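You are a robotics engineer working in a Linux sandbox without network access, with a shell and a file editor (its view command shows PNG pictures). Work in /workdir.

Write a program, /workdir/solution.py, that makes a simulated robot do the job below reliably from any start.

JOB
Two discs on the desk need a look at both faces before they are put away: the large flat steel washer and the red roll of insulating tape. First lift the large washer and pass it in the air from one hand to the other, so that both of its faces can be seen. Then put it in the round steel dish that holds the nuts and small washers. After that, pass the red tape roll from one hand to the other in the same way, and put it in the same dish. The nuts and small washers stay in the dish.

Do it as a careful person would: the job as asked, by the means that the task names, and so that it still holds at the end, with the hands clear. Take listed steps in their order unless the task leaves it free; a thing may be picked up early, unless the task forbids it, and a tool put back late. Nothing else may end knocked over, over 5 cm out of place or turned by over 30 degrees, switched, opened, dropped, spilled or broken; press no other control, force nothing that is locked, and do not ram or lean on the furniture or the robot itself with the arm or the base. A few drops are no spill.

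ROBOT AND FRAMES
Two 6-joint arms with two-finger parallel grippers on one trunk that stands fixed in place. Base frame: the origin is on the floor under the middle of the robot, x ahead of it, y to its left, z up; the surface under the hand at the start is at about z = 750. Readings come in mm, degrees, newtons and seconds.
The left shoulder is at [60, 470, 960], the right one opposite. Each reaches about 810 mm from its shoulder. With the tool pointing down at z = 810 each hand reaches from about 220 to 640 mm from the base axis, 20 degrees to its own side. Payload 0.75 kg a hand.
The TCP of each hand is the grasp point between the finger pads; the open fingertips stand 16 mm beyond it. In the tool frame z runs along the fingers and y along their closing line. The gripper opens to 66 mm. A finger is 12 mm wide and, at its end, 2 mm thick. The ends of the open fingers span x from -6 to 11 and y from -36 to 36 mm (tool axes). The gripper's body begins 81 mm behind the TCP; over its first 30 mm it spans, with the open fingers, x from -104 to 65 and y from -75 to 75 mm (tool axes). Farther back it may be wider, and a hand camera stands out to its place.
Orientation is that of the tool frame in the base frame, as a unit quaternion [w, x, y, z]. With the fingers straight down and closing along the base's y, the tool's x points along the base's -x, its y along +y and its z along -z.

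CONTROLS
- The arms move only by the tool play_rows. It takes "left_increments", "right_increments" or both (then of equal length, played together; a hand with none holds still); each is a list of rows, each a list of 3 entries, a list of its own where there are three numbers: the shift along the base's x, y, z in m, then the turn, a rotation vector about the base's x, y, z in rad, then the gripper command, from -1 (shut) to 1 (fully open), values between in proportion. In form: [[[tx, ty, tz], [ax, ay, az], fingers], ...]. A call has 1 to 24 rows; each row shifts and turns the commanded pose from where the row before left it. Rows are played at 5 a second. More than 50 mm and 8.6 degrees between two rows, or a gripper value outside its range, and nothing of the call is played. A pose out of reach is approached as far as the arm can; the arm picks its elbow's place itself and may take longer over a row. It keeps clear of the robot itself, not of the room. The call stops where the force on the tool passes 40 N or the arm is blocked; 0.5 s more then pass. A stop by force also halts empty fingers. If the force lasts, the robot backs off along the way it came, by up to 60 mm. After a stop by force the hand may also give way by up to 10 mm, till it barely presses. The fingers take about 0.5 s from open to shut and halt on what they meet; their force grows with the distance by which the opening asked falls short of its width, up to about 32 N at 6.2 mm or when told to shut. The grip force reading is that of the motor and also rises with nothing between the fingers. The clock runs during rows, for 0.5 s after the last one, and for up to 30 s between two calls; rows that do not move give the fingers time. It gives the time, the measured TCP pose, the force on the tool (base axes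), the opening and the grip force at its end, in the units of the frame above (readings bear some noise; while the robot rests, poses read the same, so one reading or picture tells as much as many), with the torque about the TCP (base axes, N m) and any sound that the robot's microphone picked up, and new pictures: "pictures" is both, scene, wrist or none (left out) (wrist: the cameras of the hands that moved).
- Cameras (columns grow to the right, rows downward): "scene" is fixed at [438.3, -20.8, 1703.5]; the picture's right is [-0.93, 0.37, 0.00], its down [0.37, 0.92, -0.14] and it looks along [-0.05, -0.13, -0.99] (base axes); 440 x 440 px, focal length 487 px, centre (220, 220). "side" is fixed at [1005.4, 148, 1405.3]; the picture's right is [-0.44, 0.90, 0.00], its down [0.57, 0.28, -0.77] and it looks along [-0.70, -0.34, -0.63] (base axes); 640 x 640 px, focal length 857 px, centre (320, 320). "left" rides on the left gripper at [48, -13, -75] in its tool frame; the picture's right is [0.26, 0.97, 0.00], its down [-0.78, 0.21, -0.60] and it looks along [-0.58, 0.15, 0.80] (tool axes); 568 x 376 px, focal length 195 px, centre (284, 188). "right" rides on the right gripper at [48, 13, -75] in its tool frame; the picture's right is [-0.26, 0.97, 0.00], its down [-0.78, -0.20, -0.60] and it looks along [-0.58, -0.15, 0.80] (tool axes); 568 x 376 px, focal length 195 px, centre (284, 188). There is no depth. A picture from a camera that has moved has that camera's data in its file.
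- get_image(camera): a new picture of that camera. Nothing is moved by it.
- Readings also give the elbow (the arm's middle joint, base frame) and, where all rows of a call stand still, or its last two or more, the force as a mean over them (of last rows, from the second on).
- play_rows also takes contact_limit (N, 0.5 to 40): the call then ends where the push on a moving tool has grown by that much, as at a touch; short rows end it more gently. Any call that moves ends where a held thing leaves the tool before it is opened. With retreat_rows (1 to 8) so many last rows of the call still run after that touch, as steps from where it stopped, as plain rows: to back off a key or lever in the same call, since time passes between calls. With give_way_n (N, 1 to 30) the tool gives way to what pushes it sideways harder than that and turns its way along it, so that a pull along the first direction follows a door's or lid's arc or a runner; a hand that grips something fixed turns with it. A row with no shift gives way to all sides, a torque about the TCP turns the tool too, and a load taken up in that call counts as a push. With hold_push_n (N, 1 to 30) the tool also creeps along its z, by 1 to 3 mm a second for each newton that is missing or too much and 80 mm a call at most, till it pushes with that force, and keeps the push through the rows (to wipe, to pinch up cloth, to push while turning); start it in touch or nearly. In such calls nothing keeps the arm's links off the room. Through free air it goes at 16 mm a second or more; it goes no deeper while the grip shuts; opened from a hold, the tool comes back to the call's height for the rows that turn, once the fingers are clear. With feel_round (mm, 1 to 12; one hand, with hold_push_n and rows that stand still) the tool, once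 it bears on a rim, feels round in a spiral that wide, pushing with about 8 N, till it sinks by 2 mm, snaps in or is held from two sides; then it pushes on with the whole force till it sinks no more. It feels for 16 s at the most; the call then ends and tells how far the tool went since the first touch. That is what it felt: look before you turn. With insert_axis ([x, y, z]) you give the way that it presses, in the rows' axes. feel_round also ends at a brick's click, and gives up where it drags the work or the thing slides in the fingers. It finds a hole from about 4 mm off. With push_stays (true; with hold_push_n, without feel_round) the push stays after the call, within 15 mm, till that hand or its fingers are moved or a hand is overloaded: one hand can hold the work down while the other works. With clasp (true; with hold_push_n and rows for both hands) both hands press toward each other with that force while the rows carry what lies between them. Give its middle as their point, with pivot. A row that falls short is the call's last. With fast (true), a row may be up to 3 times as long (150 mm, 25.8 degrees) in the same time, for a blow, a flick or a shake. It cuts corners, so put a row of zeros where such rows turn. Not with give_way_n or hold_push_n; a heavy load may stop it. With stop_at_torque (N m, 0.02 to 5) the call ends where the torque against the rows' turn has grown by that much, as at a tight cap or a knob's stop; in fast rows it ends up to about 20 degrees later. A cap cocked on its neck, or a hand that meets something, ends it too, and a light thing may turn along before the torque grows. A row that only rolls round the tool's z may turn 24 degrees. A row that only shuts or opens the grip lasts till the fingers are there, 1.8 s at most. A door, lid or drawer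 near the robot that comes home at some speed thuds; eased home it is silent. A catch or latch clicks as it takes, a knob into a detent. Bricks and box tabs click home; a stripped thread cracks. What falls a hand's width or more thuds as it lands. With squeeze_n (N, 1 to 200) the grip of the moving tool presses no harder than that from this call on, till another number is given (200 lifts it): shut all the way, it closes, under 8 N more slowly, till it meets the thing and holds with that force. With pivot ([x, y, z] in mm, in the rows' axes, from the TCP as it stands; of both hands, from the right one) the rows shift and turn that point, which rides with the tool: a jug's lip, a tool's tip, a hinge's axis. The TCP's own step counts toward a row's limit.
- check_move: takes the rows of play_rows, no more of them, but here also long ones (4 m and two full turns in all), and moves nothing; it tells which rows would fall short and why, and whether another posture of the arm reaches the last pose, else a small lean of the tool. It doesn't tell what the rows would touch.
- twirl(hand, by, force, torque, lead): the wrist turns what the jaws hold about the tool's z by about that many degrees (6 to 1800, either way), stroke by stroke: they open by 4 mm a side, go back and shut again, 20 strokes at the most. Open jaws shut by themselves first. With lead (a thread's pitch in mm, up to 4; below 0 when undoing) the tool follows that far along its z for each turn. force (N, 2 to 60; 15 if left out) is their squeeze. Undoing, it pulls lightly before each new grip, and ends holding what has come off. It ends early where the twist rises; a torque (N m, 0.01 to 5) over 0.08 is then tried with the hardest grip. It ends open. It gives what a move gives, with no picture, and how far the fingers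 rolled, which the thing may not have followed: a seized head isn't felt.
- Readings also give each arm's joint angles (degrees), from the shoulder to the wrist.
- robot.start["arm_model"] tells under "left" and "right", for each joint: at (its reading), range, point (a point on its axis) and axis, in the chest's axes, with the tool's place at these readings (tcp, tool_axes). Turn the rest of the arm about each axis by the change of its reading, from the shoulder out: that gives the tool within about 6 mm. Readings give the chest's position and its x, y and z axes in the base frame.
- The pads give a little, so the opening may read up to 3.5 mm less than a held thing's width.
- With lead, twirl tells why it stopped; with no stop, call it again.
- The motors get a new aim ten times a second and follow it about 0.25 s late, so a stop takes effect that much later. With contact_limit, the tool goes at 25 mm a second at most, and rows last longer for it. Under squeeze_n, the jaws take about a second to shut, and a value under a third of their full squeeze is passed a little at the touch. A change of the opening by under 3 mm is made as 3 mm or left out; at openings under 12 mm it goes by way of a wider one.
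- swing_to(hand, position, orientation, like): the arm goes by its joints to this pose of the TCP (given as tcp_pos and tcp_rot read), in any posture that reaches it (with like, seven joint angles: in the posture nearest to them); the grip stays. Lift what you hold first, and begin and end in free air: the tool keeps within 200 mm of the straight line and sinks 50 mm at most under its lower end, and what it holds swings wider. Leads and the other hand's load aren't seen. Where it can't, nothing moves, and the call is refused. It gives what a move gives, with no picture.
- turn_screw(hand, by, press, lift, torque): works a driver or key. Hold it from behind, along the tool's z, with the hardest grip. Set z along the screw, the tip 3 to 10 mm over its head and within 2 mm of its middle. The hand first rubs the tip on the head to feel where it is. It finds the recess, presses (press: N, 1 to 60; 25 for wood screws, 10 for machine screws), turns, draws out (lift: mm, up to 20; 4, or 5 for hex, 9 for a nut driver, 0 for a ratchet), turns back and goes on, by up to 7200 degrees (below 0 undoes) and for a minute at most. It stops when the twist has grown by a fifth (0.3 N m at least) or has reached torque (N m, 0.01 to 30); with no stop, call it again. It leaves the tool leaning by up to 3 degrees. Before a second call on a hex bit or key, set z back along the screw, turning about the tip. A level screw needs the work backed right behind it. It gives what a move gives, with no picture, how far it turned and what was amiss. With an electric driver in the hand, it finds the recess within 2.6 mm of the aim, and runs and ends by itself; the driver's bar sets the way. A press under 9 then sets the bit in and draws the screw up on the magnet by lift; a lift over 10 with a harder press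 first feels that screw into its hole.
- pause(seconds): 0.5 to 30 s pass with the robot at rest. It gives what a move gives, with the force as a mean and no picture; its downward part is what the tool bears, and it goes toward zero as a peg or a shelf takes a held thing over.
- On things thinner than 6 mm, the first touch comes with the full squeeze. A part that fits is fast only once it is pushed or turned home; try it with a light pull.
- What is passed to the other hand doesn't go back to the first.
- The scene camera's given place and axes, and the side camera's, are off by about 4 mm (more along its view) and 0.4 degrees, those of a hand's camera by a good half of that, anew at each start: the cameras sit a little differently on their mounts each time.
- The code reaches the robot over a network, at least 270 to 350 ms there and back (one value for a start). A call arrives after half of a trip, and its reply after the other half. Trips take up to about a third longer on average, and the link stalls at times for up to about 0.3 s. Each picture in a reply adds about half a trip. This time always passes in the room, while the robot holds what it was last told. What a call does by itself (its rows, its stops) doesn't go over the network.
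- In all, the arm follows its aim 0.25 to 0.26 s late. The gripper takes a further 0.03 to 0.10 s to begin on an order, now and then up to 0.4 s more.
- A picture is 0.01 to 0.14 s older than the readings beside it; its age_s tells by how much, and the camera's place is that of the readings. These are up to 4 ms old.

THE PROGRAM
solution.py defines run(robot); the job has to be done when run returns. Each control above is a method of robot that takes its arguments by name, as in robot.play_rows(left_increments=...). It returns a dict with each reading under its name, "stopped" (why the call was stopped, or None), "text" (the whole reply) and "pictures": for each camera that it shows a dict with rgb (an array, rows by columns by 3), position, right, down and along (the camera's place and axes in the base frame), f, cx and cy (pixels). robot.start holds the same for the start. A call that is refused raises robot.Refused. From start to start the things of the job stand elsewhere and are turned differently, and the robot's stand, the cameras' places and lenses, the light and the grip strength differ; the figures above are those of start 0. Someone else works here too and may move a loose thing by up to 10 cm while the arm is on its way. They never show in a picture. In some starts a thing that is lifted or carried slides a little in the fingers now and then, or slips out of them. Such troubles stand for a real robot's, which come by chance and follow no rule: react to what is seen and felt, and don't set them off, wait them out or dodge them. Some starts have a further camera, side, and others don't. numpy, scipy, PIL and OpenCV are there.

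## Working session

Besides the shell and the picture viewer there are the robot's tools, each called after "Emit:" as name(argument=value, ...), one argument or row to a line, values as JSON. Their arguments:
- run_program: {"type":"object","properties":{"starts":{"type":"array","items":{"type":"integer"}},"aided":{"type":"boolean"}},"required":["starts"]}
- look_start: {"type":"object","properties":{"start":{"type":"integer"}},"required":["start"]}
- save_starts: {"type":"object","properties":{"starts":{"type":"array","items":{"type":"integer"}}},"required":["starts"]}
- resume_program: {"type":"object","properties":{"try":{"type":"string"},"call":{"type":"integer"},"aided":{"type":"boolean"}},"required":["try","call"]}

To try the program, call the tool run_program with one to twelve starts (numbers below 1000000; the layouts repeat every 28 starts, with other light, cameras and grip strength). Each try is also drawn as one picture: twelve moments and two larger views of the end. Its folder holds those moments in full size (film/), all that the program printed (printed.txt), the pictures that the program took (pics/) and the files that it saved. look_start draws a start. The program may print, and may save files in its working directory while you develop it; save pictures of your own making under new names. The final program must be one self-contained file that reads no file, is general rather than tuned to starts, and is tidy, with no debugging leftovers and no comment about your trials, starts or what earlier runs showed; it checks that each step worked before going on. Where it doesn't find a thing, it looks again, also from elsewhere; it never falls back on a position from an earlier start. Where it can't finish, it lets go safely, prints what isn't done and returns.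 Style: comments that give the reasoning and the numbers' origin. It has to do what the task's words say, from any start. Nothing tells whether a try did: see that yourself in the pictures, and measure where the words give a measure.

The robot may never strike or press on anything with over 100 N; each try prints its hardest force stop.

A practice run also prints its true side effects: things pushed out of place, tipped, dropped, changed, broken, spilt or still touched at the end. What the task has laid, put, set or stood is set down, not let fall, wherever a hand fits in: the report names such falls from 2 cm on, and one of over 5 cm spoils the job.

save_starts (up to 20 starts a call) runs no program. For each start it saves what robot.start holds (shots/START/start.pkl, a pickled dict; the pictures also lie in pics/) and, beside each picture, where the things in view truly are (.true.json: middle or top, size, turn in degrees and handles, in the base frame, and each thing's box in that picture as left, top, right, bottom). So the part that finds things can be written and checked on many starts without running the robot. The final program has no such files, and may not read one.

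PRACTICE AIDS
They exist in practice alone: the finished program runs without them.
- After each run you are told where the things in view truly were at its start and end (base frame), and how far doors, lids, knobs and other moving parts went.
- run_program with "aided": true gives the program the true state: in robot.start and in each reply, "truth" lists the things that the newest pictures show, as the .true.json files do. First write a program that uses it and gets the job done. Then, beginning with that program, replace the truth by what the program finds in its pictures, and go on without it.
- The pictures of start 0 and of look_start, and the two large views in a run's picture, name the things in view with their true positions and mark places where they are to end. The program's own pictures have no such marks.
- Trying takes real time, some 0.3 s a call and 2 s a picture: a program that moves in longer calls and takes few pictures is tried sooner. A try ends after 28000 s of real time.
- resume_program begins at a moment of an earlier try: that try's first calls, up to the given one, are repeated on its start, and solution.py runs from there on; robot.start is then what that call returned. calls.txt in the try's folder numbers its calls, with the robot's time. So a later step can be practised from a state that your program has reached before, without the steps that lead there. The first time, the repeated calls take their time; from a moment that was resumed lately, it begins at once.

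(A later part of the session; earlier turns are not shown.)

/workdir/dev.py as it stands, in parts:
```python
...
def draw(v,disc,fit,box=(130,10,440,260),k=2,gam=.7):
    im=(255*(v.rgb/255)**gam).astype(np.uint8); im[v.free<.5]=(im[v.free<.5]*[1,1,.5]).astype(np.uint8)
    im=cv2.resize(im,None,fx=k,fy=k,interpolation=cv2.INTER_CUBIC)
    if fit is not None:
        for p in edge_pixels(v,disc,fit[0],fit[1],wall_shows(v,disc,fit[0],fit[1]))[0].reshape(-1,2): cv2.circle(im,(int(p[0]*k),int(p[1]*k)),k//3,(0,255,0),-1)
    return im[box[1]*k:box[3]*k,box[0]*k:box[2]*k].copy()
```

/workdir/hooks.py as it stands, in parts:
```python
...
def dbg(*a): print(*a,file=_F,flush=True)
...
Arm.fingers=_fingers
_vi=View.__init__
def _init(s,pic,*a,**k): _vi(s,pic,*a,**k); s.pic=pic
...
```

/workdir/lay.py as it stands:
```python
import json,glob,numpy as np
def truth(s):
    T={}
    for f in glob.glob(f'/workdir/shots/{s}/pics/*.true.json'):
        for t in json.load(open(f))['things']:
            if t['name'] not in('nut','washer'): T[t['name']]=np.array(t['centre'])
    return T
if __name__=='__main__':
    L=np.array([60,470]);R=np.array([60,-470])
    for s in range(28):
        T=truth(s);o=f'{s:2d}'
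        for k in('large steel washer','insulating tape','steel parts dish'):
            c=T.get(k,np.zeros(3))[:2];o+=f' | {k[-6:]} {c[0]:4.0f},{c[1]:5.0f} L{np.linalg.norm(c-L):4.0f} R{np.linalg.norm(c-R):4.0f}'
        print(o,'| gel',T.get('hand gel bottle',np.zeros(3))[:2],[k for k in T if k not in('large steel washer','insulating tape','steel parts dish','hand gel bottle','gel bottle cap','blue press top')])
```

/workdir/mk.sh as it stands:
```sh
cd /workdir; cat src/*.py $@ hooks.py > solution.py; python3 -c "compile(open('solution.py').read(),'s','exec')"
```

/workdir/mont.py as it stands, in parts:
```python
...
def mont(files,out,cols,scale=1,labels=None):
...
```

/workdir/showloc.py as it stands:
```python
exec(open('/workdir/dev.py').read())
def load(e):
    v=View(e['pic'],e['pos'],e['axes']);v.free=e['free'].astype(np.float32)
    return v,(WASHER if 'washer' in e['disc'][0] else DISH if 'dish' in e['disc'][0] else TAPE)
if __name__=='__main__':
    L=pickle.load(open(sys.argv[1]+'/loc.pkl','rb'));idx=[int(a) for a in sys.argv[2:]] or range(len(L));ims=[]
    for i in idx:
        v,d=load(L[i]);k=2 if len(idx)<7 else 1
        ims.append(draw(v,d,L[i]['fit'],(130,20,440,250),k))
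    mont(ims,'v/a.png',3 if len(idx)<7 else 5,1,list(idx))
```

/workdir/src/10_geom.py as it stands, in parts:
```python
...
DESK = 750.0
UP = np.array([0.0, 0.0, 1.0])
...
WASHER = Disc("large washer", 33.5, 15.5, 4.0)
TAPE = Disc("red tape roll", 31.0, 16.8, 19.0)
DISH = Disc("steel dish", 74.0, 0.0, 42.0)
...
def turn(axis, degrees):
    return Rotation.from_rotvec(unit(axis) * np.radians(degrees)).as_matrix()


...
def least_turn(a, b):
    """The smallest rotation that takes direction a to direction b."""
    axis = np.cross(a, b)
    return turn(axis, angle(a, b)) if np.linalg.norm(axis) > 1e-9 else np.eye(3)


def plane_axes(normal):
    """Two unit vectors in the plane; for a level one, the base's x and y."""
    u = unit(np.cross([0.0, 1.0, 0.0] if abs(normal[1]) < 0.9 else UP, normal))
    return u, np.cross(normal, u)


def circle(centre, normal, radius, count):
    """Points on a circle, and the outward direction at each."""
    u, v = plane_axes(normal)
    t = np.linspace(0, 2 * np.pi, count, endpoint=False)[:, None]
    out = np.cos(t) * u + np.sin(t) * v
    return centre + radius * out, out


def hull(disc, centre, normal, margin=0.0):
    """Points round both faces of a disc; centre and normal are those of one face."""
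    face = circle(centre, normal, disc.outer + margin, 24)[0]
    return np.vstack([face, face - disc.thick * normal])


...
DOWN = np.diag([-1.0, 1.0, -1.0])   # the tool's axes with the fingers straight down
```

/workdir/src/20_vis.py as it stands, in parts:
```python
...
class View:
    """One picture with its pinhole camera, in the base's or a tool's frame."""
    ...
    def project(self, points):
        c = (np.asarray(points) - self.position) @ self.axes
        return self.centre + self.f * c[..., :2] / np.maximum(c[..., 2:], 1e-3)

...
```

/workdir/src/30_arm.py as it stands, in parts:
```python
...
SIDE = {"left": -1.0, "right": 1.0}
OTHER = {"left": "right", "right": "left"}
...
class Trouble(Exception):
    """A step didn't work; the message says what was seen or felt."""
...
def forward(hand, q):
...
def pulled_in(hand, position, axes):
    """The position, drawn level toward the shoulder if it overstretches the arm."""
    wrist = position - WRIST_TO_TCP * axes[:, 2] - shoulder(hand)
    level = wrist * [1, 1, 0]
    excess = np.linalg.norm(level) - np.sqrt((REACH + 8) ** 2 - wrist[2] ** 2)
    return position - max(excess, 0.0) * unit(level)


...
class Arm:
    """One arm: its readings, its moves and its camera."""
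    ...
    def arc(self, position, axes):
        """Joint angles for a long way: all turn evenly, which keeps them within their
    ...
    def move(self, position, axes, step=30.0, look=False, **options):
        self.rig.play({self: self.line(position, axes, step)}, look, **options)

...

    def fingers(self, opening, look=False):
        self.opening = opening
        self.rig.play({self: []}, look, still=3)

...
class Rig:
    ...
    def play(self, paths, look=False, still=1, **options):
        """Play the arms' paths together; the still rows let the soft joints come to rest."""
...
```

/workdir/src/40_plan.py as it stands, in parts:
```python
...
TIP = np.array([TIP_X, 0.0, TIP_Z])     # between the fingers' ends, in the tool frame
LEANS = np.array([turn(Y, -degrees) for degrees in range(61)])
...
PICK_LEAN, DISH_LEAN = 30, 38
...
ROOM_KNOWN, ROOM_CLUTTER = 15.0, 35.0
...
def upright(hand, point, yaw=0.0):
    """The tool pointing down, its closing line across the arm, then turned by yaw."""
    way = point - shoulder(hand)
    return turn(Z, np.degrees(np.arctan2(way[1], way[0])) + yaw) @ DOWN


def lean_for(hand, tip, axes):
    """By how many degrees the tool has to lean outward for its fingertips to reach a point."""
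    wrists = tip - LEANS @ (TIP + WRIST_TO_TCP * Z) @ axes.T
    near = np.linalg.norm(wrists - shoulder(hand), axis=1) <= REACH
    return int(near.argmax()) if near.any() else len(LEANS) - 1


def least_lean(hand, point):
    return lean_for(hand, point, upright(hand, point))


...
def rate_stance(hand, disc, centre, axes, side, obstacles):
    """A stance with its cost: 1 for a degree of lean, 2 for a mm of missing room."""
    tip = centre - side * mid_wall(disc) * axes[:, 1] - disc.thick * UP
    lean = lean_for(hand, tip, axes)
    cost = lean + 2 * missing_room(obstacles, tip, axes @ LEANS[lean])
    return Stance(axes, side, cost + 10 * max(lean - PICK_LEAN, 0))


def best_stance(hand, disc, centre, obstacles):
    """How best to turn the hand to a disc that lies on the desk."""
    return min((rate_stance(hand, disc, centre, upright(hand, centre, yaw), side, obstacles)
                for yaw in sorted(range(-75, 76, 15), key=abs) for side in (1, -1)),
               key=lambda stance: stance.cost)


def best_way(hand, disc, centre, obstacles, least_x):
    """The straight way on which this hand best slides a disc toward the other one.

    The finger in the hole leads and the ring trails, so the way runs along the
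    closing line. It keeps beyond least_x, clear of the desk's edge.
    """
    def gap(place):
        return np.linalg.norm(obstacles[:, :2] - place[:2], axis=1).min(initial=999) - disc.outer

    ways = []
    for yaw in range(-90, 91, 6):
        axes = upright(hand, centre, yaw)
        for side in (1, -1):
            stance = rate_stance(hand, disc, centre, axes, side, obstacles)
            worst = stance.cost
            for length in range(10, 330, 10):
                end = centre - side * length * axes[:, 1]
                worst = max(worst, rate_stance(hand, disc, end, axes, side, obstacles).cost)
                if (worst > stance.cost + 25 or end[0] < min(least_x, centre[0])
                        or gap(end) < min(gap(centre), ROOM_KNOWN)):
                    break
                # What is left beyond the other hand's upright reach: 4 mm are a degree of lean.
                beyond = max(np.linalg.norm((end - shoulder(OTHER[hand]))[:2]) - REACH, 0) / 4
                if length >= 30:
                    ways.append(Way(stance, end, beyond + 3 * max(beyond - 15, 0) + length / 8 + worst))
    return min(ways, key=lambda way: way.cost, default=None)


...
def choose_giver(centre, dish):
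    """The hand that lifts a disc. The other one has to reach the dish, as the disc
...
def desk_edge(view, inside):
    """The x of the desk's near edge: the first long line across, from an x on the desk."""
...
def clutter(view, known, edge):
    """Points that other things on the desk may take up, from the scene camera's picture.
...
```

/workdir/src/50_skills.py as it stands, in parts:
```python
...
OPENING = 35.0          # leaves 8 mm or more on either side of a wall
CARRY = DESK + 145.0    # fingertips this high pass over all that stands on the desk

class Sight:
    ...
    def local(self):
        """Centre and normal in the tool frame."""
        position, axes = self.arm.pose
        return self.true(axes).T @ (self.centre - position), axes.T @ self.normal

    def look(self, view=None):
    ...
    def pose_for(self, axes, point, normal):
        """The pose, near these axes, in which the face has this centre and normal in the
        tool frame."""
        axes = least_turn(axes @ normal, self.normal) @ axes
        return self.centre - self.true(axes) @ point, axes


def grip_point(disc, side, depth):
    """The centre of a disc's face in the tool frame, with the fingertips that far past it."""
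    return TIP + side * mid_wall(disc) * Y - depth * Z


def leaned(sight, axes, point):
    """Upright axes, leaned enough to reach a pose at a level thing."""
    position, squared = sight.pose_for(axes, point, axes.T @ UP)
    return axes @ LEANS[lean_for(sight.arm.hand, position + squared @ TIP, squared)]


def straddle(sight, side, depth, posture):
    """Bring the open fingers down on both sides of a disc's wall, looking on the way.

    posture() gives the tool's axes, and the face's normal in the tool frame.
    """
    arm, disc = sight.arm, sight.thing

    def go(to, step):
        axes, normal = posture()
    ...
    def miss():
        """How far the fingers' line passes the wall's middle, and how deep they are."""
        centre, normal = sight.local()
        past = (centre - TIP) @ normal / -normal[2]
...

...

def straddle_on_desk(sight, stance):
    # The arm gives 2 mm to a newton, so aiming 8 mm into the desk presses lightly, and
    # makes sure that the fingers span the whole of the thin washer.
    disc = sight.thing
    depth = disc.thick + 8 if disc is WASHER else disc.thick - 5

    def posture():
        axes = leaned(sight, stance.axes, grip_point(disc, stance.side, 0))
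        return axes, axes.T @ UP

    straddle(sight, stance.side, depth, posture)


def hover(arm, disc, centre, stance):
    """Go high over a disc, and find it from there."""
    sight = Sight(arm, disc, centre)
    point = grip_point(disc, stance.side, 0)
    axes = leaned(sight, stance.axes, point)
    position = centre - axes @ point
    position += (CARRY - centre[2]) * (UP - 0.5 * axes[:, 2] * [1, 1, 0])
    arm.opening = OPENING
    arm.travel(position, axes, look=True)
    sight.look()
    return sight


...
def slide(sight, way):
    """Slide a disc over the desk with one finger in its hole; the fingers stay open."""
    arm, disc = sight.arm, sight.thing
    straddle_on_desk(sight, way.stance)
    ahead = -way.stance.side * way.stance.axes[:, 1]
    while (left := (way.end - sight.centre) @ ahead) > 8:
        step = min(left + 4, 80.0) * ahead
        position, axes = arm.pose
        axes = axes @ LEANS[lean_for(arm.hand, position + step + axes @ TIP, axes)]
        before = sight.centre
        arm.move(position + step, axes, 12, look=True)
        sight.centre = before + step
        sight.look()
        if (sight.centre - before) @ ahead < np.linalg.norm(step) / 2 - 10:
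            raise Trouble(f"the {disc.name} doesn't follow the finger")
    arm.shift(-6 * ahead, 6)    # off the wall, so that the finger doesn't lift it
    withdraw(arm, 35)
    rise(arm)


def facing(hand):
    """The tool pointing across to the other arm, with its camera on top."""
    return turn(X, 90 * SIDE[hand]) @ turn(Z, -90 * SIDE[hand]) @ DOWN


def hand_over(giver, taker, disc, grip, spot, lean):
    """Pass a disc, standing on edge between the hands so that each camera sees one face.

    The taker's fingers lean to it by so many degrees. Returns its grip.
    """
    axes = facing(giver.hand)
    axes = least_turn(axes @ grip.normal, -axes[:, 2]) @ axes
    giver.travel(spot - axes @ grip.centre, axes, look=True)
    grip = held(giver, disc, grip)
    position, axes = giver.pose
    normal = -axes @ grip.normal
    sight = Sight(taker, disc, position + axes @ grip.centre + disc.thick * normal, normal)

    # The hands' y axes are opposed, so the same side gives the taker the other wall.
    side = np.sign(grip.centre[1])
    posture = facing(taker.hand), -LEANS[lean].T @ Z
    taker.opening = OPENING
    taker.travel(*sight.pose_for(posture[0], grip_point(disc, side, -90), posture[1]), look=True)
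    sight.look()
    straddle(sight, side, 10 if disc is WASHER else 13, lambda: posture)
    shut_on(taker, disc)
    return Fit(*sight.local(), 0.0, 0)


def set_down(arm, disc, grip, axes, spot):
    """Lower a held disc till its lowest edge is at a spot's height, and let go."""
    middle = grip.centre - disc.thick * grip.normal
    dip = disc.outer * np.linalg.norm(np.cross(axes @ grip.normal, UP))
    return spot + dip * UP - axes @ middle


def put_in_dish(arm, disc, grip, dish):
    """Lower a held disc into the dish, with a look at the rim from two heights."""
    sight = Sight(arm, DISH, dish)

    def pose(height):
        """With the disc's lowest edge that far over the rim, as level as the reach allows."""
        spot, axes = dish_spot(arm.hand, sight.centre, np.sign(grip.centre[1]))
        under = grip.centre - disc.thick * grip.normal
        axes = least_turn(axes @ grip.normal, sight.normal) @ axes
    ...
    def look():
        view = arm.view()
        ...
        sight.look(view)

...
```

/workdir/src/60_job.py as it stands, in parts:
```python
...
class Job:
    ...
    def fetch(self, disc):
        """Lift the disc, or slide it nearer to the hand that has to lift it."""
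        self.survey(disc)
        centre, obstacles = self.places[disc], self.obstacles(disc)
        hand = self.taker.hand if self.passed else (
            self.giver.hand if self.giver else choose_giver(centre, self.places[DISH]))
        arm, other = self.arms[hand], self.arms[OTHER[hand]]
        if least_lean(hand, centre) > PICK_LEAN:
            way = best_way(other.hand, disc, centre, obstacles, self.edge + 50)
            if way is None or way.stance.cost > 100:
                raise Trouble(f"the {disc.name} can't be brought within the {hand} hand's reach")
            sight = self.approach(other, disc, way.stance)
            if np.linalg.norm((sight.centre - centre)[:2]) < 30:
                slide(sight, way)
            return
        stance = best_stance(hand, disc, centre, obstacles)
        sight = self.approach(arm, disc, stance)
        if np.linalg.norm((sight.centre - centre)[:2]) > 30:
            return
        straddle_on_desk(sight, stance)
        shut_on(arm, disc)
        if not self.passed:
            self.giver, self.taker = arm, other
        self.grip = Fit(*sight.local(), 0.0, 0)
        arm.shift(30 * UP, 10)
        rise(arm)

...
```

```bash
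cd /workdir && python3 - <<'E'
s=open('src/50_skills.py').read()
a=s.index('def straddle(sight');b=s.index('def hover(')
s=s[:a]+'''def miss(sight, side):
    """By how much the fingers' line misses the middle of a disc's wall, and how far the
    fingertips are past its face."""
    centre, normal = sight.local()
    past = (centre - TIP) @ normal / -normal[2]
    return abs(centre - grip_point(sight.thing, side, past))[:2].max(), past


def straddle(sight, side, depth, posture, push=0.0):
    """Bring the open fingers down on both sides of a disc's wall, looking on the way.

    posture() gives the tool's axes, and the face's normal in the tool frame. With a
    push, in N, they go on from that depth till they bear on the desk.
    """
    arm, disc = sight.arm, sight.thing

    def go(to, step, look=True):
        axes, normal = posture()
        arm.move(*sight.pose_for(axes, grip_point(disc, side, to), normal), step, look)

    go(-40, 30)
    sight.look()
    for _ in range(5):
        go(-11, 12)
        sight.look()
        if miss(sight, side)[0] < 4.5:
            break
    else:
        raise Trouble(f"the {arm.hand} hand doesn't get in line with the {disc.name}")
    go(depth, 8, look=not push)
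    if push:
        arm.press(push)
    sight.look()
    off, past = miss(sight, side)
    if off > 9 or past < min(depth, disc.thick) / 2:
        raise Trouble(f"the {arm.hand} hand's fingers didn't get round the {disc.name}'s wall")


def straddle_on_desk(sight, stance, push):
    """The washer is so thin that the fingers have to bear on the desk to span it."""
    disc = sight.thing

    def posture():
        axes = leaned(sight, stance.axes, grip_point(disc, stance.side, 0))
        return axes, axes.T @ UP

    if disc is WASHER:
        straddle(sight, stance.side, disc.thick - 1, posture, push)
    else:
        straddle(sight, stance.side, disc.thick - 5, posture)


'''+s[b:]
s=s.replace('''    straddle_on_desk(sight, way.stance)
''','''    straddle_on_desk(sight, way.stance, SLIDE_PUSH)
    push = {"hold_push_n": SLIDE_PUSH} if disc is WASHER else {}
''')
s=s.replace("arm.move(position + step, axes, 12, look=True)","arm.move(position + step, axes, 12, look=True, **push)")
s=s.replace('''CARRY = DESK + 145.0 ''','''PICK_PUSH, SLIDE_PUSH = 6.0, 3.0
CARRY = DESK + 145.0 ''')
a=s.index('def facing(');b=s.index('    axes = least_turn(axes @ grip.normal, -axes[:, 2])')
s=s[:a]+'''def facing(hand, tilt=90.0):
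    """The tool pointing across to the other arm, one finger above the other."""
    return turn(X, tilt * SIDE[hand]) @ DOWN


def hand_over(giver, taker, disc, grip, spot, lean):
    """Pass a disc, standing on edge between the hands so that each camera sees one face.

    The taker's fingers lean to it by so many degrees. Returns its grip.
    """
    axes = facing(giver.hand, 97.0)
'''+s[b:]
a=s.index('def set_down(');b=s.index('def put_in_dish(')
s=s[:a]+s[b:]
open('src/50_skills.py','w').write(s)

s=open('src/30_arm.py').read()
s=s.replace('''    def fingers(self, opening''','''    def press(self, force):
        """Creep along the fingers till they push with this force."""
        self.rig.play({self: []}, True, still=6, hold_push_n=force)

    def fingers(self, opening''')
open('src/30_arm.py','w').write(s)

s=open('src/60_job.py').read()
s=s.replace("straddle_on_desk(sight, stance)","straddle_on_desk(sight, stance, PICK_PUSH)")
s=s.replace("stance = best_stance(hand, disc, centre, obstacles)","stance = best_stance(hand, disc, centre, obstacles, not self.passed)")
open('src/60_job.py','w').write(s)

s=open('src/40_plan.py').read()
a=s.index('def best_stance(');b=s.index('def best_way(')
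s=s[:a]+'''def best_stance(hand, disc, centre, obstacles, to_pass):
    """How best to turn the hand to a disc that lies on the desk.

    For the pass the hand tips toward the other one. With the disc on the side that then
    goes down, the ring hangs on the finger in its hole; the thin washer needs that most.
    """
    def cost(stance):
        hangs = stance.side == -SIDE[hand] or not to_pass
        return stance.cost + (0 if hangs else 40 if disc is WASHER else 10)

    return min((rate_stance(hand, disc, centre, upright(hand, centre, yaw), side, obstacles)
                for yaw in sorted(range(-90, 91, 15), key=abs) for side in (1, -1)), key=cost)


'''+s[b:]
open('src/40_plan.py','w').write(s)
s=open('hooks.py').read()
s=s.replace("_vi=View.__init__","""_pr=Arm.press
def _press(s,f):
    p=s.pose[0]
    try: _pr(s,f)
    finally: dbg('  press',s.hand[0],f,'moved',s.pose[0]-p,'F',s.rig.reply[s.hand+'_force'])
Arm.press=_press
_vi=View.__init__""")
open('hooks.py','w').write(s)
E
cat dev.py | head -30
cat > chk.py <<'E'
exec(open('/workdir/dev.py').read())
from lay import truth
import sys
class FA(Arm):
    def __init__(s,h,pose): s.hand=h;s._p=pose
    pose=property(lambda s:s._p)
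def rng(path): 
    P=np.array(path);return P.min(0).round().astype(int),P.max(0).round().astype(int)
for s in range(28):
    st=pickle.load(open(f'shots/{s}/start.pkl','rb'));T=truth(s)
    pl={WASHER:T['large steel washer']+[0,0,2],TAPE:T['insulating tape']+[0,0,9.5],DISH:T['steel parts dish']+[0,0,21]}
    v=View(st['pictures']['scene']);edge=desk_edge(v,min(p[0] for p in pl.values()));cl=clutter(v,pl,edge)
    for d in (WASHER,TAPE):
        ob=np.vstack([np.insert(hull(t,p,UP),3,ROOM_KNOWN,axis=1) for t,p in pl.items() if t is not d and not(t is WASHER)]+[np.insert(cl,3,ROOM_CLUTTER,axis=1)])
        c=pl[d];h=choose_giver(c,pl[DISH]);o=f'{s} {d.name[-4:]} {h[0]}'
        if least_lean(h,c)>PICK_LEAN:
            w=best_way(OTHER[h],d,c,ob,edge+50);c=w.end;o+=' drag'
        S=best_stance(h,d,c,ob,True)
        tip=c-S.side*24*S.axes[:,1];k=lean_for(h,tip,S.axes);A=S.axes@LEANS[k]
        p=tip-A@TIP;p[2]=911;p=pulled_in(h,p,A)
        n=A.T@UP;B=facing(h,97);B=least_turn(B@n,-B[:,2])@B
        spot=np.array([np.clip(pl[DISH][0]-130,400,440),0,985.])
        path=FA(h,(p,A)).arc(spot-B@grip_point(d,S.side,3),B)
        F=[forward(h,q) for q in path];u,vv=plane_axes(n)
        side=[abs(np.cross(f[1]@n,f[1][:,1])[2]) for f in F]
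        print(o,'hang' if S.side==-SIDE[h] else 'UP  ','yaw %4.0f'%np.degrees(np.arctan2(-S.axes[1,0],-S.axes[0,0])),'lean',k,'cost %.0f'%S.cost,'sideways %.2f'%max(side),*rng(path),len(path),'minx %.0f'%min(f[0][0] for f in F))
E
python3 chk.py
```

```text
import pickle,json,time,glob,sys
for f in sorted(glob.glob('/workdir/src/*.py')): exec(compile(open(f).read(),f,'exec'))
from mont import mont
np.set_printoptions(precision=2,suppress=True,linewidth=200)
def qR(q): return Rotation.from_quat([q[1],q[2],q[3],q[0]]).as_matrix()
def toolview(r,h,pic=None):
    p=pic or r['pictures'][h];P=np.array(r[h+'_tcp_pos']);R=qR(r[h+'_tcp_rot'])
    return View(p,R.T@(p['position']-P),R.T@np.c_[p['right'],p['down'],p['along']]),P,R
def draw(v,disc,fit,box=(130,10,440,260),k=2,gam=.7):
    im=(255*(v.rgb/255)**gam).astype(np.uint8); im[v.free<.5]=(im[v.free<.5]*[1,1,.5]).astype(np.uint8)
    im=cv2.resize(im,None,fx=k,fy=k,interpolation=cv2.INTER_CUBIC)
    if fit is not None:
        for p in edge_pixels(v,disc,fit[0],fit[1],wall_shows(v,disc,fit[0],fit[1]))[0].reshape(-1,2): cv2.circle(im,(int(p[0]*k),int(p[1]*k)),k//3,(0,255,0),-1)
    return im[box[1]*k:box[3]*k,box[0]*k:box[2]*k].copy()
0 sher l hang yaw  -83 lean 14 cost 14 sideways 0.31 [ 38  30  51  13  60 -57] [ 52  44 103 136  74 -33] 21 minx 323
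0 roll l drag hang yaw  -74 lean 1 cost 0 sideways 0.18 [ 34  35  50   6  68 -46] [ 60  44  93 119  87 -14] 20 minx 285
1 sher l hang yaw  -59 lean 0 cost 0 sideways 0.05 [ 37  28  74   6  69 -51] [ 60  31 101 122  78   0] 19 minx 242
1 roll r hang yaw  -26 lean 0 cost 0 sideways 0.43 [ 35  15  98   7  68 -51] [ 37  31 101 122  71  55] 18 minx 319
2 sher r drag hang yaw   63 lean 17 cost 17 sideways 0.12 [ 43  25  51   6  60 -65] [ 64  44 112 145  71   0] 21 minx 238
2 roll r hang yaw   64 lean 0 cost 0 sideways 0.09 [ 37  31  55   6  69 -51] [ 65  41 101 122  86   0] 19 minx 232
3 sher l hang yaw  -58 lean 0 cost 0 sideways 0.09 [ 34  36  55   6  69 -45] [ 60  41  92 118  86   0] 19 minx 282
3 roll l drag hang yaw -115 lean 0 cost 0 sideways 0.48 [ 34  36  50   5  69 -58] [ 55  44  92 118  88 -45] 24 minx 310
4 sher l hang yaw -107 lean 0 cost 0 sideways 0.48 [ 34  36  50   5  69 -58] [ 48  44  92 118  88 -45] 23 minx 345
4 roll l drag hang yaw  -73 lean 0 cost 0 sideways 0.18 [ 34  36  50   6  69 -45] [ 59  44  92 118  88 -14] 20 minx 287
5 sher r hang yaw   71 lean 27 cost 27 sideways 0.22 [ 44  27  51  15  55 -71] [ 55  46 109 157  60 -20] 22 minx 310
5 roll r hang yaw   55 lean 0 cost 0 sideways 0.06 [ 34  31  72   6  69 -45] [ 56  36  92 118  79   0] 18 minx 284
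6 sher l hang yaw  -36 lean 0 cost 0 sideways 0.06 [ 34  32  68   7  69 -45] [ 39  36  92 118  80   0] 17 minx 367
6 roll l hang yaw  -79 lean 16 cost 16 sideways 0.21 [ 39  30  51  11  59 -59] [ 64  44 104 139  71 -17] 20 minx 257
7 sher r drag hang yaw   82 lean 15 cost 15 sideways 0.21 [ 40  28  51  10  60 -60] [ 67  44 107 139  73 -17] 20 minx 232
7 roll r hang yaw   74 lean 19 cost 19 sideways 0.21 [ 42  27  51  12  59 -64] [ 59  45 109 146  68 -18] 21 minx 279
8 sher l hang yaw  -47 lean 0 cost 0 sideways 0.07 [ 34  33  66   7  69 -45] [ 49  36  92 118  81   0] 18 minx 327
8 roll l hang yaw  -74 lean 25 cost 25 sideways 0.22 [ 43  27  51  14  55 -69] [ 58  45 108 153  62 -19] 21 minx 293
9 sher l hang yaw  -53 lean 0 cost 0 sideways 0.08 [ 34  36  58   7  69 -45] [ 55  39  92 118  84   0] 18 minx 306
9 roll l drag hang yaw  -71 lean 15 cost 15 sideways 0.20 [ 39  30  51  10  60 -58] [ 56  44 103 137  72 -17] 20 minx 302
10 sher r drag hang yaw   90 lean 0 cost 0 sideways 0.28 [ 34  36  50   6  69 -45] [ 60  44  92 118  88 -28] 21 minx 281
10 roll r hang yaw  110 lean 4 cost 3 sideways 0.49 [ 35  34  50   9  66 -59] [ 49  44  96 122  85 -49] 23 minx 336
11 sher l hang yaw  -77 lean 0 cost 0 sideways 0.28 [ 34  36  50   6  69 -45] [ 49  44  92 118  88 -28] 20 minx 340
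11 roll l drag hang yaw  -73 lean 0 cost 0 sideways 0.18 [ 34  36  50   6  69 -45] [ 59  44  92 118  88 -14] 20 minx 291
12 sher l hang yaw  -68 lean 0 cost 0 sideways 0.07 [ 37   8 101   6  65 -51] [ 56  31 108 122  69 -13] 19 minx 218
12 roll r hang yaw   43 lean 0 cost 0 sideways 0.13 [ 37  31  64   7  69 -51] [ 59  36 101 122  82  14] 18 minx 257
13 sher l hang yaw  -94 lean 5 cost 5 sideways 0.39 [ 35  34  50   9  66 -49] [ 49  44  96 124  83 -43] 22 minx 337
13 roll l drag hang yaw  -71 lean 17 cost 17 sideways 0.21 [ 39  29  51  11  59 -60] [ 56  44 104 140  70 -17] 20 minx 304
14 sher r drag hang yaw   73 lean 0 cost 0 sideways 0.18 [ 34  36  50   6  69 -45] [ 59  44  92 118  88 -14] 20 minx 287
14 roll r hang yaw   46 lean 0 cost 0 sideways 0.09 [ 34  36  54   7  69 -45] [ 48  42  92 118  86   0] 18 minx 342
15 sher l hang yaw -115 lean 4 cost 4 sideways 0.49 [ 35  34  50   8  66 -59] [ 54  44  96 122  85 -49] 24 minx 312
15 roll l drag hang yaw -103 lean 6 cost 6 sideways 0.40 [ 35  33  50  10  65 -50] [ 58  44  97 125  83 -44] 22 minx 292
16 sher l hang yaw  -87 lean 0 cost 0 sideways 0.28 [ 34  35  50   6  69 -46] [ 58  44  94 118  88 -28] 21 minx 293
16 roll r hang yaw   38 lean 0 cost 0 sideways 0.05 [ 34  30  73   7  69 -46] [ 40  35  94 118  79   0] 18 minx 354
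17 sher l hang yaw  -41 lean 0 cost 0 sideways 0.07 [ 37  31  65   7  69 -50] [ 44  35 101 121  82   0] 18 minx 326
17 roll r hang yaw   53 lean 0 cost 0 sideways 0.06 [ 37  19  92   7  69 -50] [ 55  31 101 121  73   0] 18 minx 246
18 sher l hang yaw  -41 lean 0 cost 0 sideways 0.04 [ 34  26  80   7  69 -47] [ 44  35  94 119  76   0] 18 minx 329
18 roll r hang yaw   44 lean 0 cost 0 sideways 0.04 [ 34  27  79   7  69 -47] [ 46  35  94 119  77   0] 18 minx 321
19 sher l hang yaw  -49 lean 0 cost 0 sideways 0.05 [ 36  27  77   7  69 -50] [ 51  32 100 121  78   0] 18 minx 285
19 roll r hang yaw  -41 lean 0 cost 10 sideways 0.50 [ 35  31  67   7  69 -50] [ 36  35 100 121  81  69] 18 minx 359
20 sher l hang yaw  -52 lean 0 cost 0 sideways 0.06 [ 37  19  92   7  69 -51] [ 55  31 101 122  73   0] 18 minx 249
20 roll r hang yaw   40 lean 0 cost 0 sideways 0.10 [ 37  31  50   7  69 -51] [ 42  44 101 122  88   0] 18 minx 342
21 sher l hang yaw -126 lean 4 cost 3 sideways 0.58 [ 35  34  50   9  66 -75] [ 50  44  96 122  86 -49] 25 minx 330
21 roll l hang yaw  -74 lean 28 cost 28 sideways 0.23 [ 45  27  51  15  54 -72] [ 58  46 109 159  59 -20] 22 minx 296
22 sher r drag hang yaw   71 lean 16 cost 16 sideways 0.21 [ 39  30  51  11  59 -59] [ 56  44 104 139  71 -17] 20 minx 302
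22 roll r hang yaw   59 lean 0 cost 27 sideways 0.14 [ 34  32  69   6  69 -45] [ 46  36  92 118  80 -14] 19 minx 339
23 sher l hang yaw  -55 lean 0 cost 0 sideways 0.05 [ 37  23  86   6  69 -51] [ 57  31 101 122  75   0] 19 minx 245
23 roll r hang yaw   55 lean 0 cost 0 sideways 0.07 [ 37   8 101   7  65 -51] [ 57  31 108 122  69   1] 18 minx 213
24 sher r drag hang yaw   25 lean 28 cost 37 sideways 0.35 [ 45  27  50 -12  54 -72] [ 61  46 109 159  68  38] 26 minx 272
24 roll r hang yaw  137 lean 0 cost 0 sideways 0.57 [ 34  36  50   5  69 -73] [ 62  44  92 118  88 -45] 26 minx 274
25 sher r drag hang yaw   78 lean 0 cost 0 sideways 0.18 [ 34  36  50   6  69 -45] [ 64  44  92 118  88 -14] 20 minx 258
25 roll r hang yaw   52 lean 0 cost 0 sideways 0.09 [ 34  36  54   7  69 -45] [ 54  42  92 118  86   0] 18 minx 315
26 sher l hang yaw  -62 lean 0 cost 0 sideways 0.05 [ 37  21  89   6  69 -51] [ 64  31 101 122  74   0] 19 minx 209
26 roll r hang yaw  -12 lean 0 cost 31 sideways 0.43 [ 37  24  83   7  69 -51] [ 48  31 101 122  76  55] 18 minx 289
27 sher r drag hang yaw   90 lean 9 cost 9 sideways 0.30 [ 37  32  50  10  63 -53] [ 60  44 101 129  79 -31] 21 minx 278
27 roll r hang yaw   51 lean 0 cost 0 sideways 0.06 [ 34  32  68   7  69 -46] [ 53  35  93 118  81   0] 18 minx 304
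```

```bash
cd /workdir && bash mk.sh && cat > sm.sh <<'E'
# short summary of runs: steps and troubles
for r in "$@"; do for d in runs/${r}*; do echo "-- $d"; grep "^==\|TROUBLE\|^real" $d/dbg.txt | sed 's/large washer/W/;s/red tape roll/T/;s/^== //;s/(the readings are.*//' | cut -c1-150 | tr '\n' ';'; echo; done; done
E
```

```text
(no output)
```

Emit:
run_program(
  starts=[0,2],
)

```text
start 0: the program ran to its end; ended at 162 s after 66 calls; force stops 0; side effects: none; picture: runs/013_start0/film.png
truly, at the start (base frame, mm): large steel washer middle [432.0, -24.0, 752.0], turned -147.0 degrees; steel parts dish middle [611.0, -138.0, 771.0], turned 155.0 degrees; insulating tape middle [436.0, -219.0, 759.0], turned 44.0 degrees; blue press top middle [431.0, -447.0, 850.0], turned to 0.0 degrees (shut 0.0, open 20.0); gel bottle cap middle [431.0, -447.0, 836.0], turned 154.0 degrees; hand gel bottle middle [431.0, -447.0, 794.0], turned 154.0 degrees; nut middle [580.0, -143.0, 768.0], turned 155.0 degrees; nut middle [598.0, -165.0, 768.0], turned -165.0 degrees; nut middle [625.0, -167.0, 768.0], turned 165.0 degrees; washer middle [606.0, -111.0, 765.0], turned 155.0 degrees; washer middle [638.0, -127.0, 765.0], turned 155.0 degrees
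truly, at the end (base frame, mm): large steel washer middle [589.0, -136.0, 773.0], turned 93.0 degrees; steel parts dish middle [611.0, -138.0, 771.0], turned 155.0 degrees; insulating tape middle [589.0, -139.0, 785.0], turned -84.0 degrees; blue press top middle [431.0, -447.0, 850.0], turned to 0.0 degrees (shut 0.0, open 20.0); gel bottle cap middle [431.0, -447.0, 836.0], turned 154.0 degrees; hand gel bottle middle [431.0, -447.0, 794.0], turned 154.0 degrees; parts scale tare button middle [394.0, -710.0, 769.0], slid to -0.0 (shut 0.0, open 2.0); parts scale middle [480.0, -655.0, 759.0], turned -90.0 degrees
truly, parts that move: blue press top turns from 0 (shut) to 20 (open) degrees: 0 at the start, 0 to 0 on the way, 0 at the end; parts scale tare button slides from 0 (shut) to 2 (open) mm: -0 at the start, -0 to -0 on the way, -0 at the end; motor test rig lid turns from 0 (shut) to 125 (open) degrees: -0 at the start, -0 to -0 on the way, -0 at the end

start 2: the program ran to its end; ended at 173 s after 60 calls; force stops 0; side effects: big washer is still touched; picture: runs/013_start2/film.png
truly, at the start (base frame, mm): large steel washer middle [281.0, 205.0, 752.0], turned -74.0 degrees; steel parts dish middle [520.0, 166.0, 771.0], turned -90.0 degrees; insulating tape middle [295.0, 16.0, 759.0], turned -78.0 degrees; blue press top middle [381.0, -126.0, 850.0], turned to 0.0 degrees (shut 0.0, open 20.0); gel bottle cap middle [381.0, -126.0, 836.0], turned 154.0 degrees; hand gel bottle middle [381.0, -126.0, 794.0], turned 154.0 degrees; washer middle [498.0, 150.0, 765.0], turned -90.0 degrees; nut middle [538.0, 140.0, 768.0], turned -90.0 degrees; washer middle [498.0, 186.0, 765.0], turned -90.0 degrees; nut middle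 [550.0, 166.0, 768.0], turned -50.0 degrees; nut middle [540.0, 191.0, 768.0], turned -80.0 degrees; rechargeable battery middle [537.0, 429.0, 778.0], turned 95.0 degrees; rechargeable battery middle [537.0, 465.0, 778.0], turned 58.0 degrees; rechargeable battery middle [573.0, 429.0, 778.0], turned -16.0 degrees; rechargeable battery middle [573.0, 465.0, 778.0], turned -53.0 degrees; battery rack middle [555.0, 465.0, 761.0], turned -90.0 degrees
truly, at the end (base frame, mm): large steel washer middle [393.0, 12.0, 984.0], turned 172.0 degrees; steel parts dish middle [520.0, 166.0, 771.0], turned -90.0 degrees; insulating tape middle [295.0, 16.0, 759.0], turned -78.0 degrees; blue press top middle [381.0, -126.0, 850.0], turned to 0.0 degrees (shut 0.0, open 20.0); gel bottle cap middle [381.0, -126.0, 836.0], turned 154.0 degrees; washer middle [498.0, 150.0, 765.0], turned -90.0 degrees; washer middle [498.0, 186.0, 765.0], turned -90.0 degrees; nut middle [538.0, 140.0, 768.0], turned -90.0 degrees; hand gel bottle middle [381.0, -126.0, 794.0], turned 154.0 degrees; nut middle [550.0, 166.0, 768.0], turned -50.0 degrees; nut middle [540.0, 191.0, 768.0], turned -80.0 degrees; rechargeable battery middle [537.0, 429.0, 778.0], turned 95.0 degrees; rechargeable battery middle [573.0, 429.0, 778.0], turned -16.0 degrees; rechargeable battery middle [537.0, 465.0, 778.0], turned 58.0 degrees; rechargeable battery middle [573.0, 465.0, 778.0], turned -53.0 degrees; battery rack middle [555.0, 465.0, 761.0], turned -90.0 degrees
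truly, parts that move: blue press top turns from 0 (shut) to 20 (open) degrees: 0 at the start, 0 to 0 on the way, 0 at the end; parts scale tare button slides from 0 (shut) to 2 (open) mm: -0 at the start, -0 to -0 on the way, -0 at the end; test button slides from 0 (shut) to 2 (open) mm: -0 at the start, -0 to -0 on the way, -0 at the end; battery tester lid turns from 0 (shut) to 125 (open) degrees: -0 at the start, -0 to -0 on the way, -0 at the end
large washer: the left hand's camera doesn't find the large washer
large washer: the left hand's camera doesn't find the large washer
large washer: the left hand's camera doesn't find the large washer
large washer: the left hand's camera doesn't find the large washer
large washer: the left hand's camera doesn't find the large washer
large washer: the left hand's camera doesn't find the large washer
large washer: the left hand's camera doesn't find the large washer
large washer: the left hand's camera doesn't find the large washer
large washer: the left hand's camera doesn't find the large washer
large washer: the left hand's camera doesn't find the large washer
not done large washer
```

```bash
cd /workdir && bash sm.sh 013
```

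```text
-- runs/013_start0
fetch W t0;pass_on W t24;stow W t50;fetch T t67;fetch T t94;pass_on T t116;stow T t142;real 216;
-- runs/013_start2
fetch W t0;fetch W t28;pass_on W t52;!! TROUBLE the left hand's camera doesn't find the W | ;back_off t62;pass_on W t68;!! TROUBLE the left hand's camera doesn't find the W | ;back_off t74;pass_on W t81;!! TROUBLE the left hand's camera doesn't find the W | ;back_off t86;pass_on W t93;!! TROUBLE the left hand's camera doesn't find the W | ;back_off t98;pass_on W t105;!! TROUBLE the left hand's camera doesn't find the W | ;back_off t111;pass_on W t117;!! TROUBLE the left hand's camera doesn't find the W | ;back_off t123;pass_on W t130;!! TROUBLE the left hand's camera doesn't find the W | ;back_off t135;pass_on W t142;!! TROUBLE the left hand's camera doesn't find the W | ;back_off t148;pass_on W t154;!! TROUBLE the left hand's camera doesn't find the W | ;back_off t160;pass_on W t167;!! TROUBLE the left hand's camera doesn't find the W | ;real 246;
```

```bash
cd /workdir && sed -n 1,62p runs/013_start2/dbg.txt | cut -c1-150 | grep -v "^    at"
```

```text
== fetch large washer t0
  search e roll 440 [300.  16. 769.] 0.172
  search washer 440 [286. 206. 754.] 0.149
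  search l dish 440 [528. 166. 792.] 0.161
  plan best_way left yaw 29 side 1 cost 0 [362.5  65.5 754. ]
  tr l t10 [300.8 186.2 911. ] err [ 0.7 -0.1 -5. ] [ 1.5  0.1 -0.5] F [-7 10  0] w 35.0 q [ 50  10 108  -1  64  78] tilt 2
  loc 0 washer guess [  5.9  21.2 152.5] [-0.6  1.4] fit [ -3.3  22.9 154.4] [3.6 0.4] 1.0 144
  mo l t12 [299.5 184.3 807.9] err [-2.6  3.9  0.2] [ 0.3 -0.  -0. ] F [ 3 -2  6] w 35.0 q [ 52  20 115  -6  45  85] tilt 5
  loc 1 washer guess [ 3.2 19.6 56.3] [-0.2  0.3] fit [ 5.6 18.8 56.3] [-0.2  0.9] 0.95 129
  mo l t14 [297.7 182.8 778.9] err [-1.1  1.1 -2.4] [-0.   0.2  0.1] F [-4  6  5] w 35.0 q [ 53  25 116  -6  40  86] tilt 4
  loc 2 washer guess [ 3.  23.  24.6] [0.2 0.1] fit [ 3.4 23.2 23.9] [-0.7 -0.5] 0.96 108
  mo l t16 [297.4 182.8 765.5] err [-0.  -2.3  1.6] [-0.1 -0.1  0.1] F [-6  9  6] w 35.0 q [ 53  27 115  -6  39  86] tilt 4
  press l 3.0 moved [ 0.4 -0.8 -2.8] F [-8.3, 11.4, 13.8]
  loc 3 washer guess [ 2.4 27.5 11.6] [ 0.  -0.4] fit [ 2.2 27.8 11.8] [0.  0.1] 0.92 93
  mo l t20 [336.1 109.4 764.3] err [ 0.   3.3 -0.6] [0.4 0.1 0.5] F [-9 16  6] w 34.6 q [54 37 94 -5 49 86] tilt 4
  loc 4 washer guess [ 3.6 24.9 11.4] [-0.1  0.3] fit [ 2.9 31.8 12.2] [0.4 1.1] 0.91 78
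  mo l t23 [374.4  42.4 763.7] err [-0.1 -0.  -0.3] [ 0.  -0.1  0.1] F [-12  19   8] w 34.6 q [55 50 68 -4 62 86] tilt 4
  loc 5 washer guess [ 2.7 31.8 11.9] [0.1 0.7] fit [ 3.  31.8 12.2] [1.4 1.2] 0.9 77
  mo l t25 [371.4  47.7 763.4] err [ 1.1 -2.9 -0.5] [-0.5  0.  -0.5] F [ 12 -17  -4] w 34.6 q [55 50 70 -4 61 86] tilt 4
  mo l t26 [371.6  44.1 797.9] err [-1.3  1.3 -5.7] [0.5 0.5 0.2] F [ 0  1 -8] w 35.0 q [55 47 69 -4 65 86] tilt 4
  mo l t28 [370.3  45.4 911. ] err [ 1.3 -3.5  2.3] [0. 0. 0.] F [ 0  1 -8] w 35.0 q [55 39 59 -4 83 85] tilt 4
== fetch large washer t28
  search e roll 440 [300.  16. 769.] 0.174
  search washer 440 [360.  70. 754.] 0.156
  search l dish 440 [528. 166. 792.] 0.161
  plan best_stance right yaw 46 side -1 cost 19 
  tr r t39 [326.1  70.2 911.3] err [  2.2   0.1 -12. ] [-0.9  0.  -0.1] F [-10 -23  -2] w 35.0 q [66 44 54 -7 66 22] tilt 17
  loc 6 washer guess [ 22.6 -21.4 145.4] [-17.1  -0.6] fit [ 30.5 -15.  142.4] [-16.3  -3.3] 0.99 142
  mo r t41 [328.3  72.1 810.4] err [-4.3 -6.3 -3.1] [-0.5  0.3 -0.2] F [1 3 4] w 35.0 q [64 50 61 -3 55 20] tilt 14
  loc 7 washer guess [ -5.2 -23.   54.9] [-13.3  -0.1] fit [ -8.6 -23.4  54.7] [-14.4  -0. ] 0.97 113
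  mo r t43 [335.7  79.3 783.3] err [1.5 1.  1.7] [ 0.2  0.2 -0.1] F [-10 -20   3] w 35.0 q [64 56 54 -2 55 20] tilt 15
  loc 8 washer guess [  5.6 -24.3  28.1] [-14.8   0.2] fit [  4.6 -23.3  27. ] [-15.6  -0.1] 0.93 107
  mo r t44 [338.1  82.9 771.2] err [ 1.  -0.2  1.1] [ 0.2 -0.2  0.1] F [ -9 -17   5] w 35.0 q [64 57 54 -3 53 20] tilt 16
  press r 6.0 moved [ 1.1  3.  -0.4] F [-10.8, -21.8, 9.9]
  loc 9 washer guess [  7.3 -24.9  12.6] [-16.4   0.1] fit [  6.3 -24.6  12.8] [-16.7   0.3] 0.83 89
  fingers r 0 -> 18.6 gf 33.4 moved [0.  1.8 0.3] F [-10.4, -17.6, 8.9]
  mo r t50 [340.2  87.5 802.2] err [ -1.2  -3.6 -14.9] [-1.3  0.6 -0.1] F [ 5  9 -8] w 18.6 q [64 56 52 -3 56 20] tilt 16
  mo r t52 [339.   83.9 911. ] err [-2.9 -8.6  1.2] [-0.   0.1  0. ] F [-1 -1 -9] w 18.6 q [64 47 47 -2 71 18] tilt 15
== pass_on large washer t52
  tr r t58 [ 403.6  -17.5 1008.9] err [2.3 1.9 0.2] [-1.1  1.7 -2.2] F [12 10 -9] w 18.6 q [ 44  25 112 148  57 -65] tilt 95
  loc 10 washer guess [  7.7 -25.9  12.6] [-16.8   0.2] fit [  3.2 -24.   13.8] [-17.5  -0.1] 0.99 78
  tr l t62 [413.8 112.9 974.4] err [ 1.4  0.6 -9. ] [1.1 0.9 0.6] F [-6  5  4] w 35.0 q [ 24  26 110 101  69 -45] tilt 83
  loc 11 washer guess [  6.5 -35.4 105. ] [-0.5  1.1] fit None
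!! TROUBLE the left hand's camera doesn't find the large washer | 
== back_off t62
  mo l t64 [416.5 173.  973.1] err [-3.2 -1.4  0.5] [-0.3  0.4 -0.5] F [12 -5 -8] w 35.0 q [ 16  22 115  95  75 -45] tilt 83
== pass_on large washer t68
  tr r t70 [ 403.6  -17.5 1008.9] err [-0.9  2.3  3.1] [ 0.3 -0.4  0. ] F [-10  -9   4] w 18.2 q [ 43  26 111 145  60 -65] tilt 97
  loc 12 washer guess [  7.7 -25.9  12.6] [-16.8   0.2] fit [  3.2 -24.   13.8] [-17.5  -0.4] 0.94 75
  tr l t74 [405.9 114.3 980.9] err [ -0.3   0.6 -10.1] [1.5 1.2 0.9] F [2 1 5] w 35.0 q [ 25  22 114 103  65 -45] tilt 81
  loc 13 washer guess [  5.3 -37.2 104.2] [-0.7  1.5] fit None
!! TROUBLE the left hand's camera doesn't find the large washer | 
```

```bash
cd /workdir && cat > showfull.py <<'E'
exec(open('/workdir/showloc.py').read().split("if __name__")[0])
L=pickle.load(open(glob.glob('runs/'+sys.argv[1]+'*')[0]+'/loc.pkl','rb'));idx=[int(a) for a in sys.argv[2:]];ims=[]
for i in idx:
    v,d=load(L[i]);im=draw(v,d,L[i]['fit'],(0,0,568,376),1)
    if L[i]['fit'] is None:
        for p in v.project(circle(L[i]['c'],L[i]['n'],d.outer,36)[0]): cv2.circle(im,(int(p[0]),int(p[1])),1,(255,0,255),-1)
    ims.append(im)
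mont(ims,'v/a.png',min(3,len(ims)),1,idx)
E
python3 showfull.py 013_start2 10 11 13
```

```text
(no output)
```

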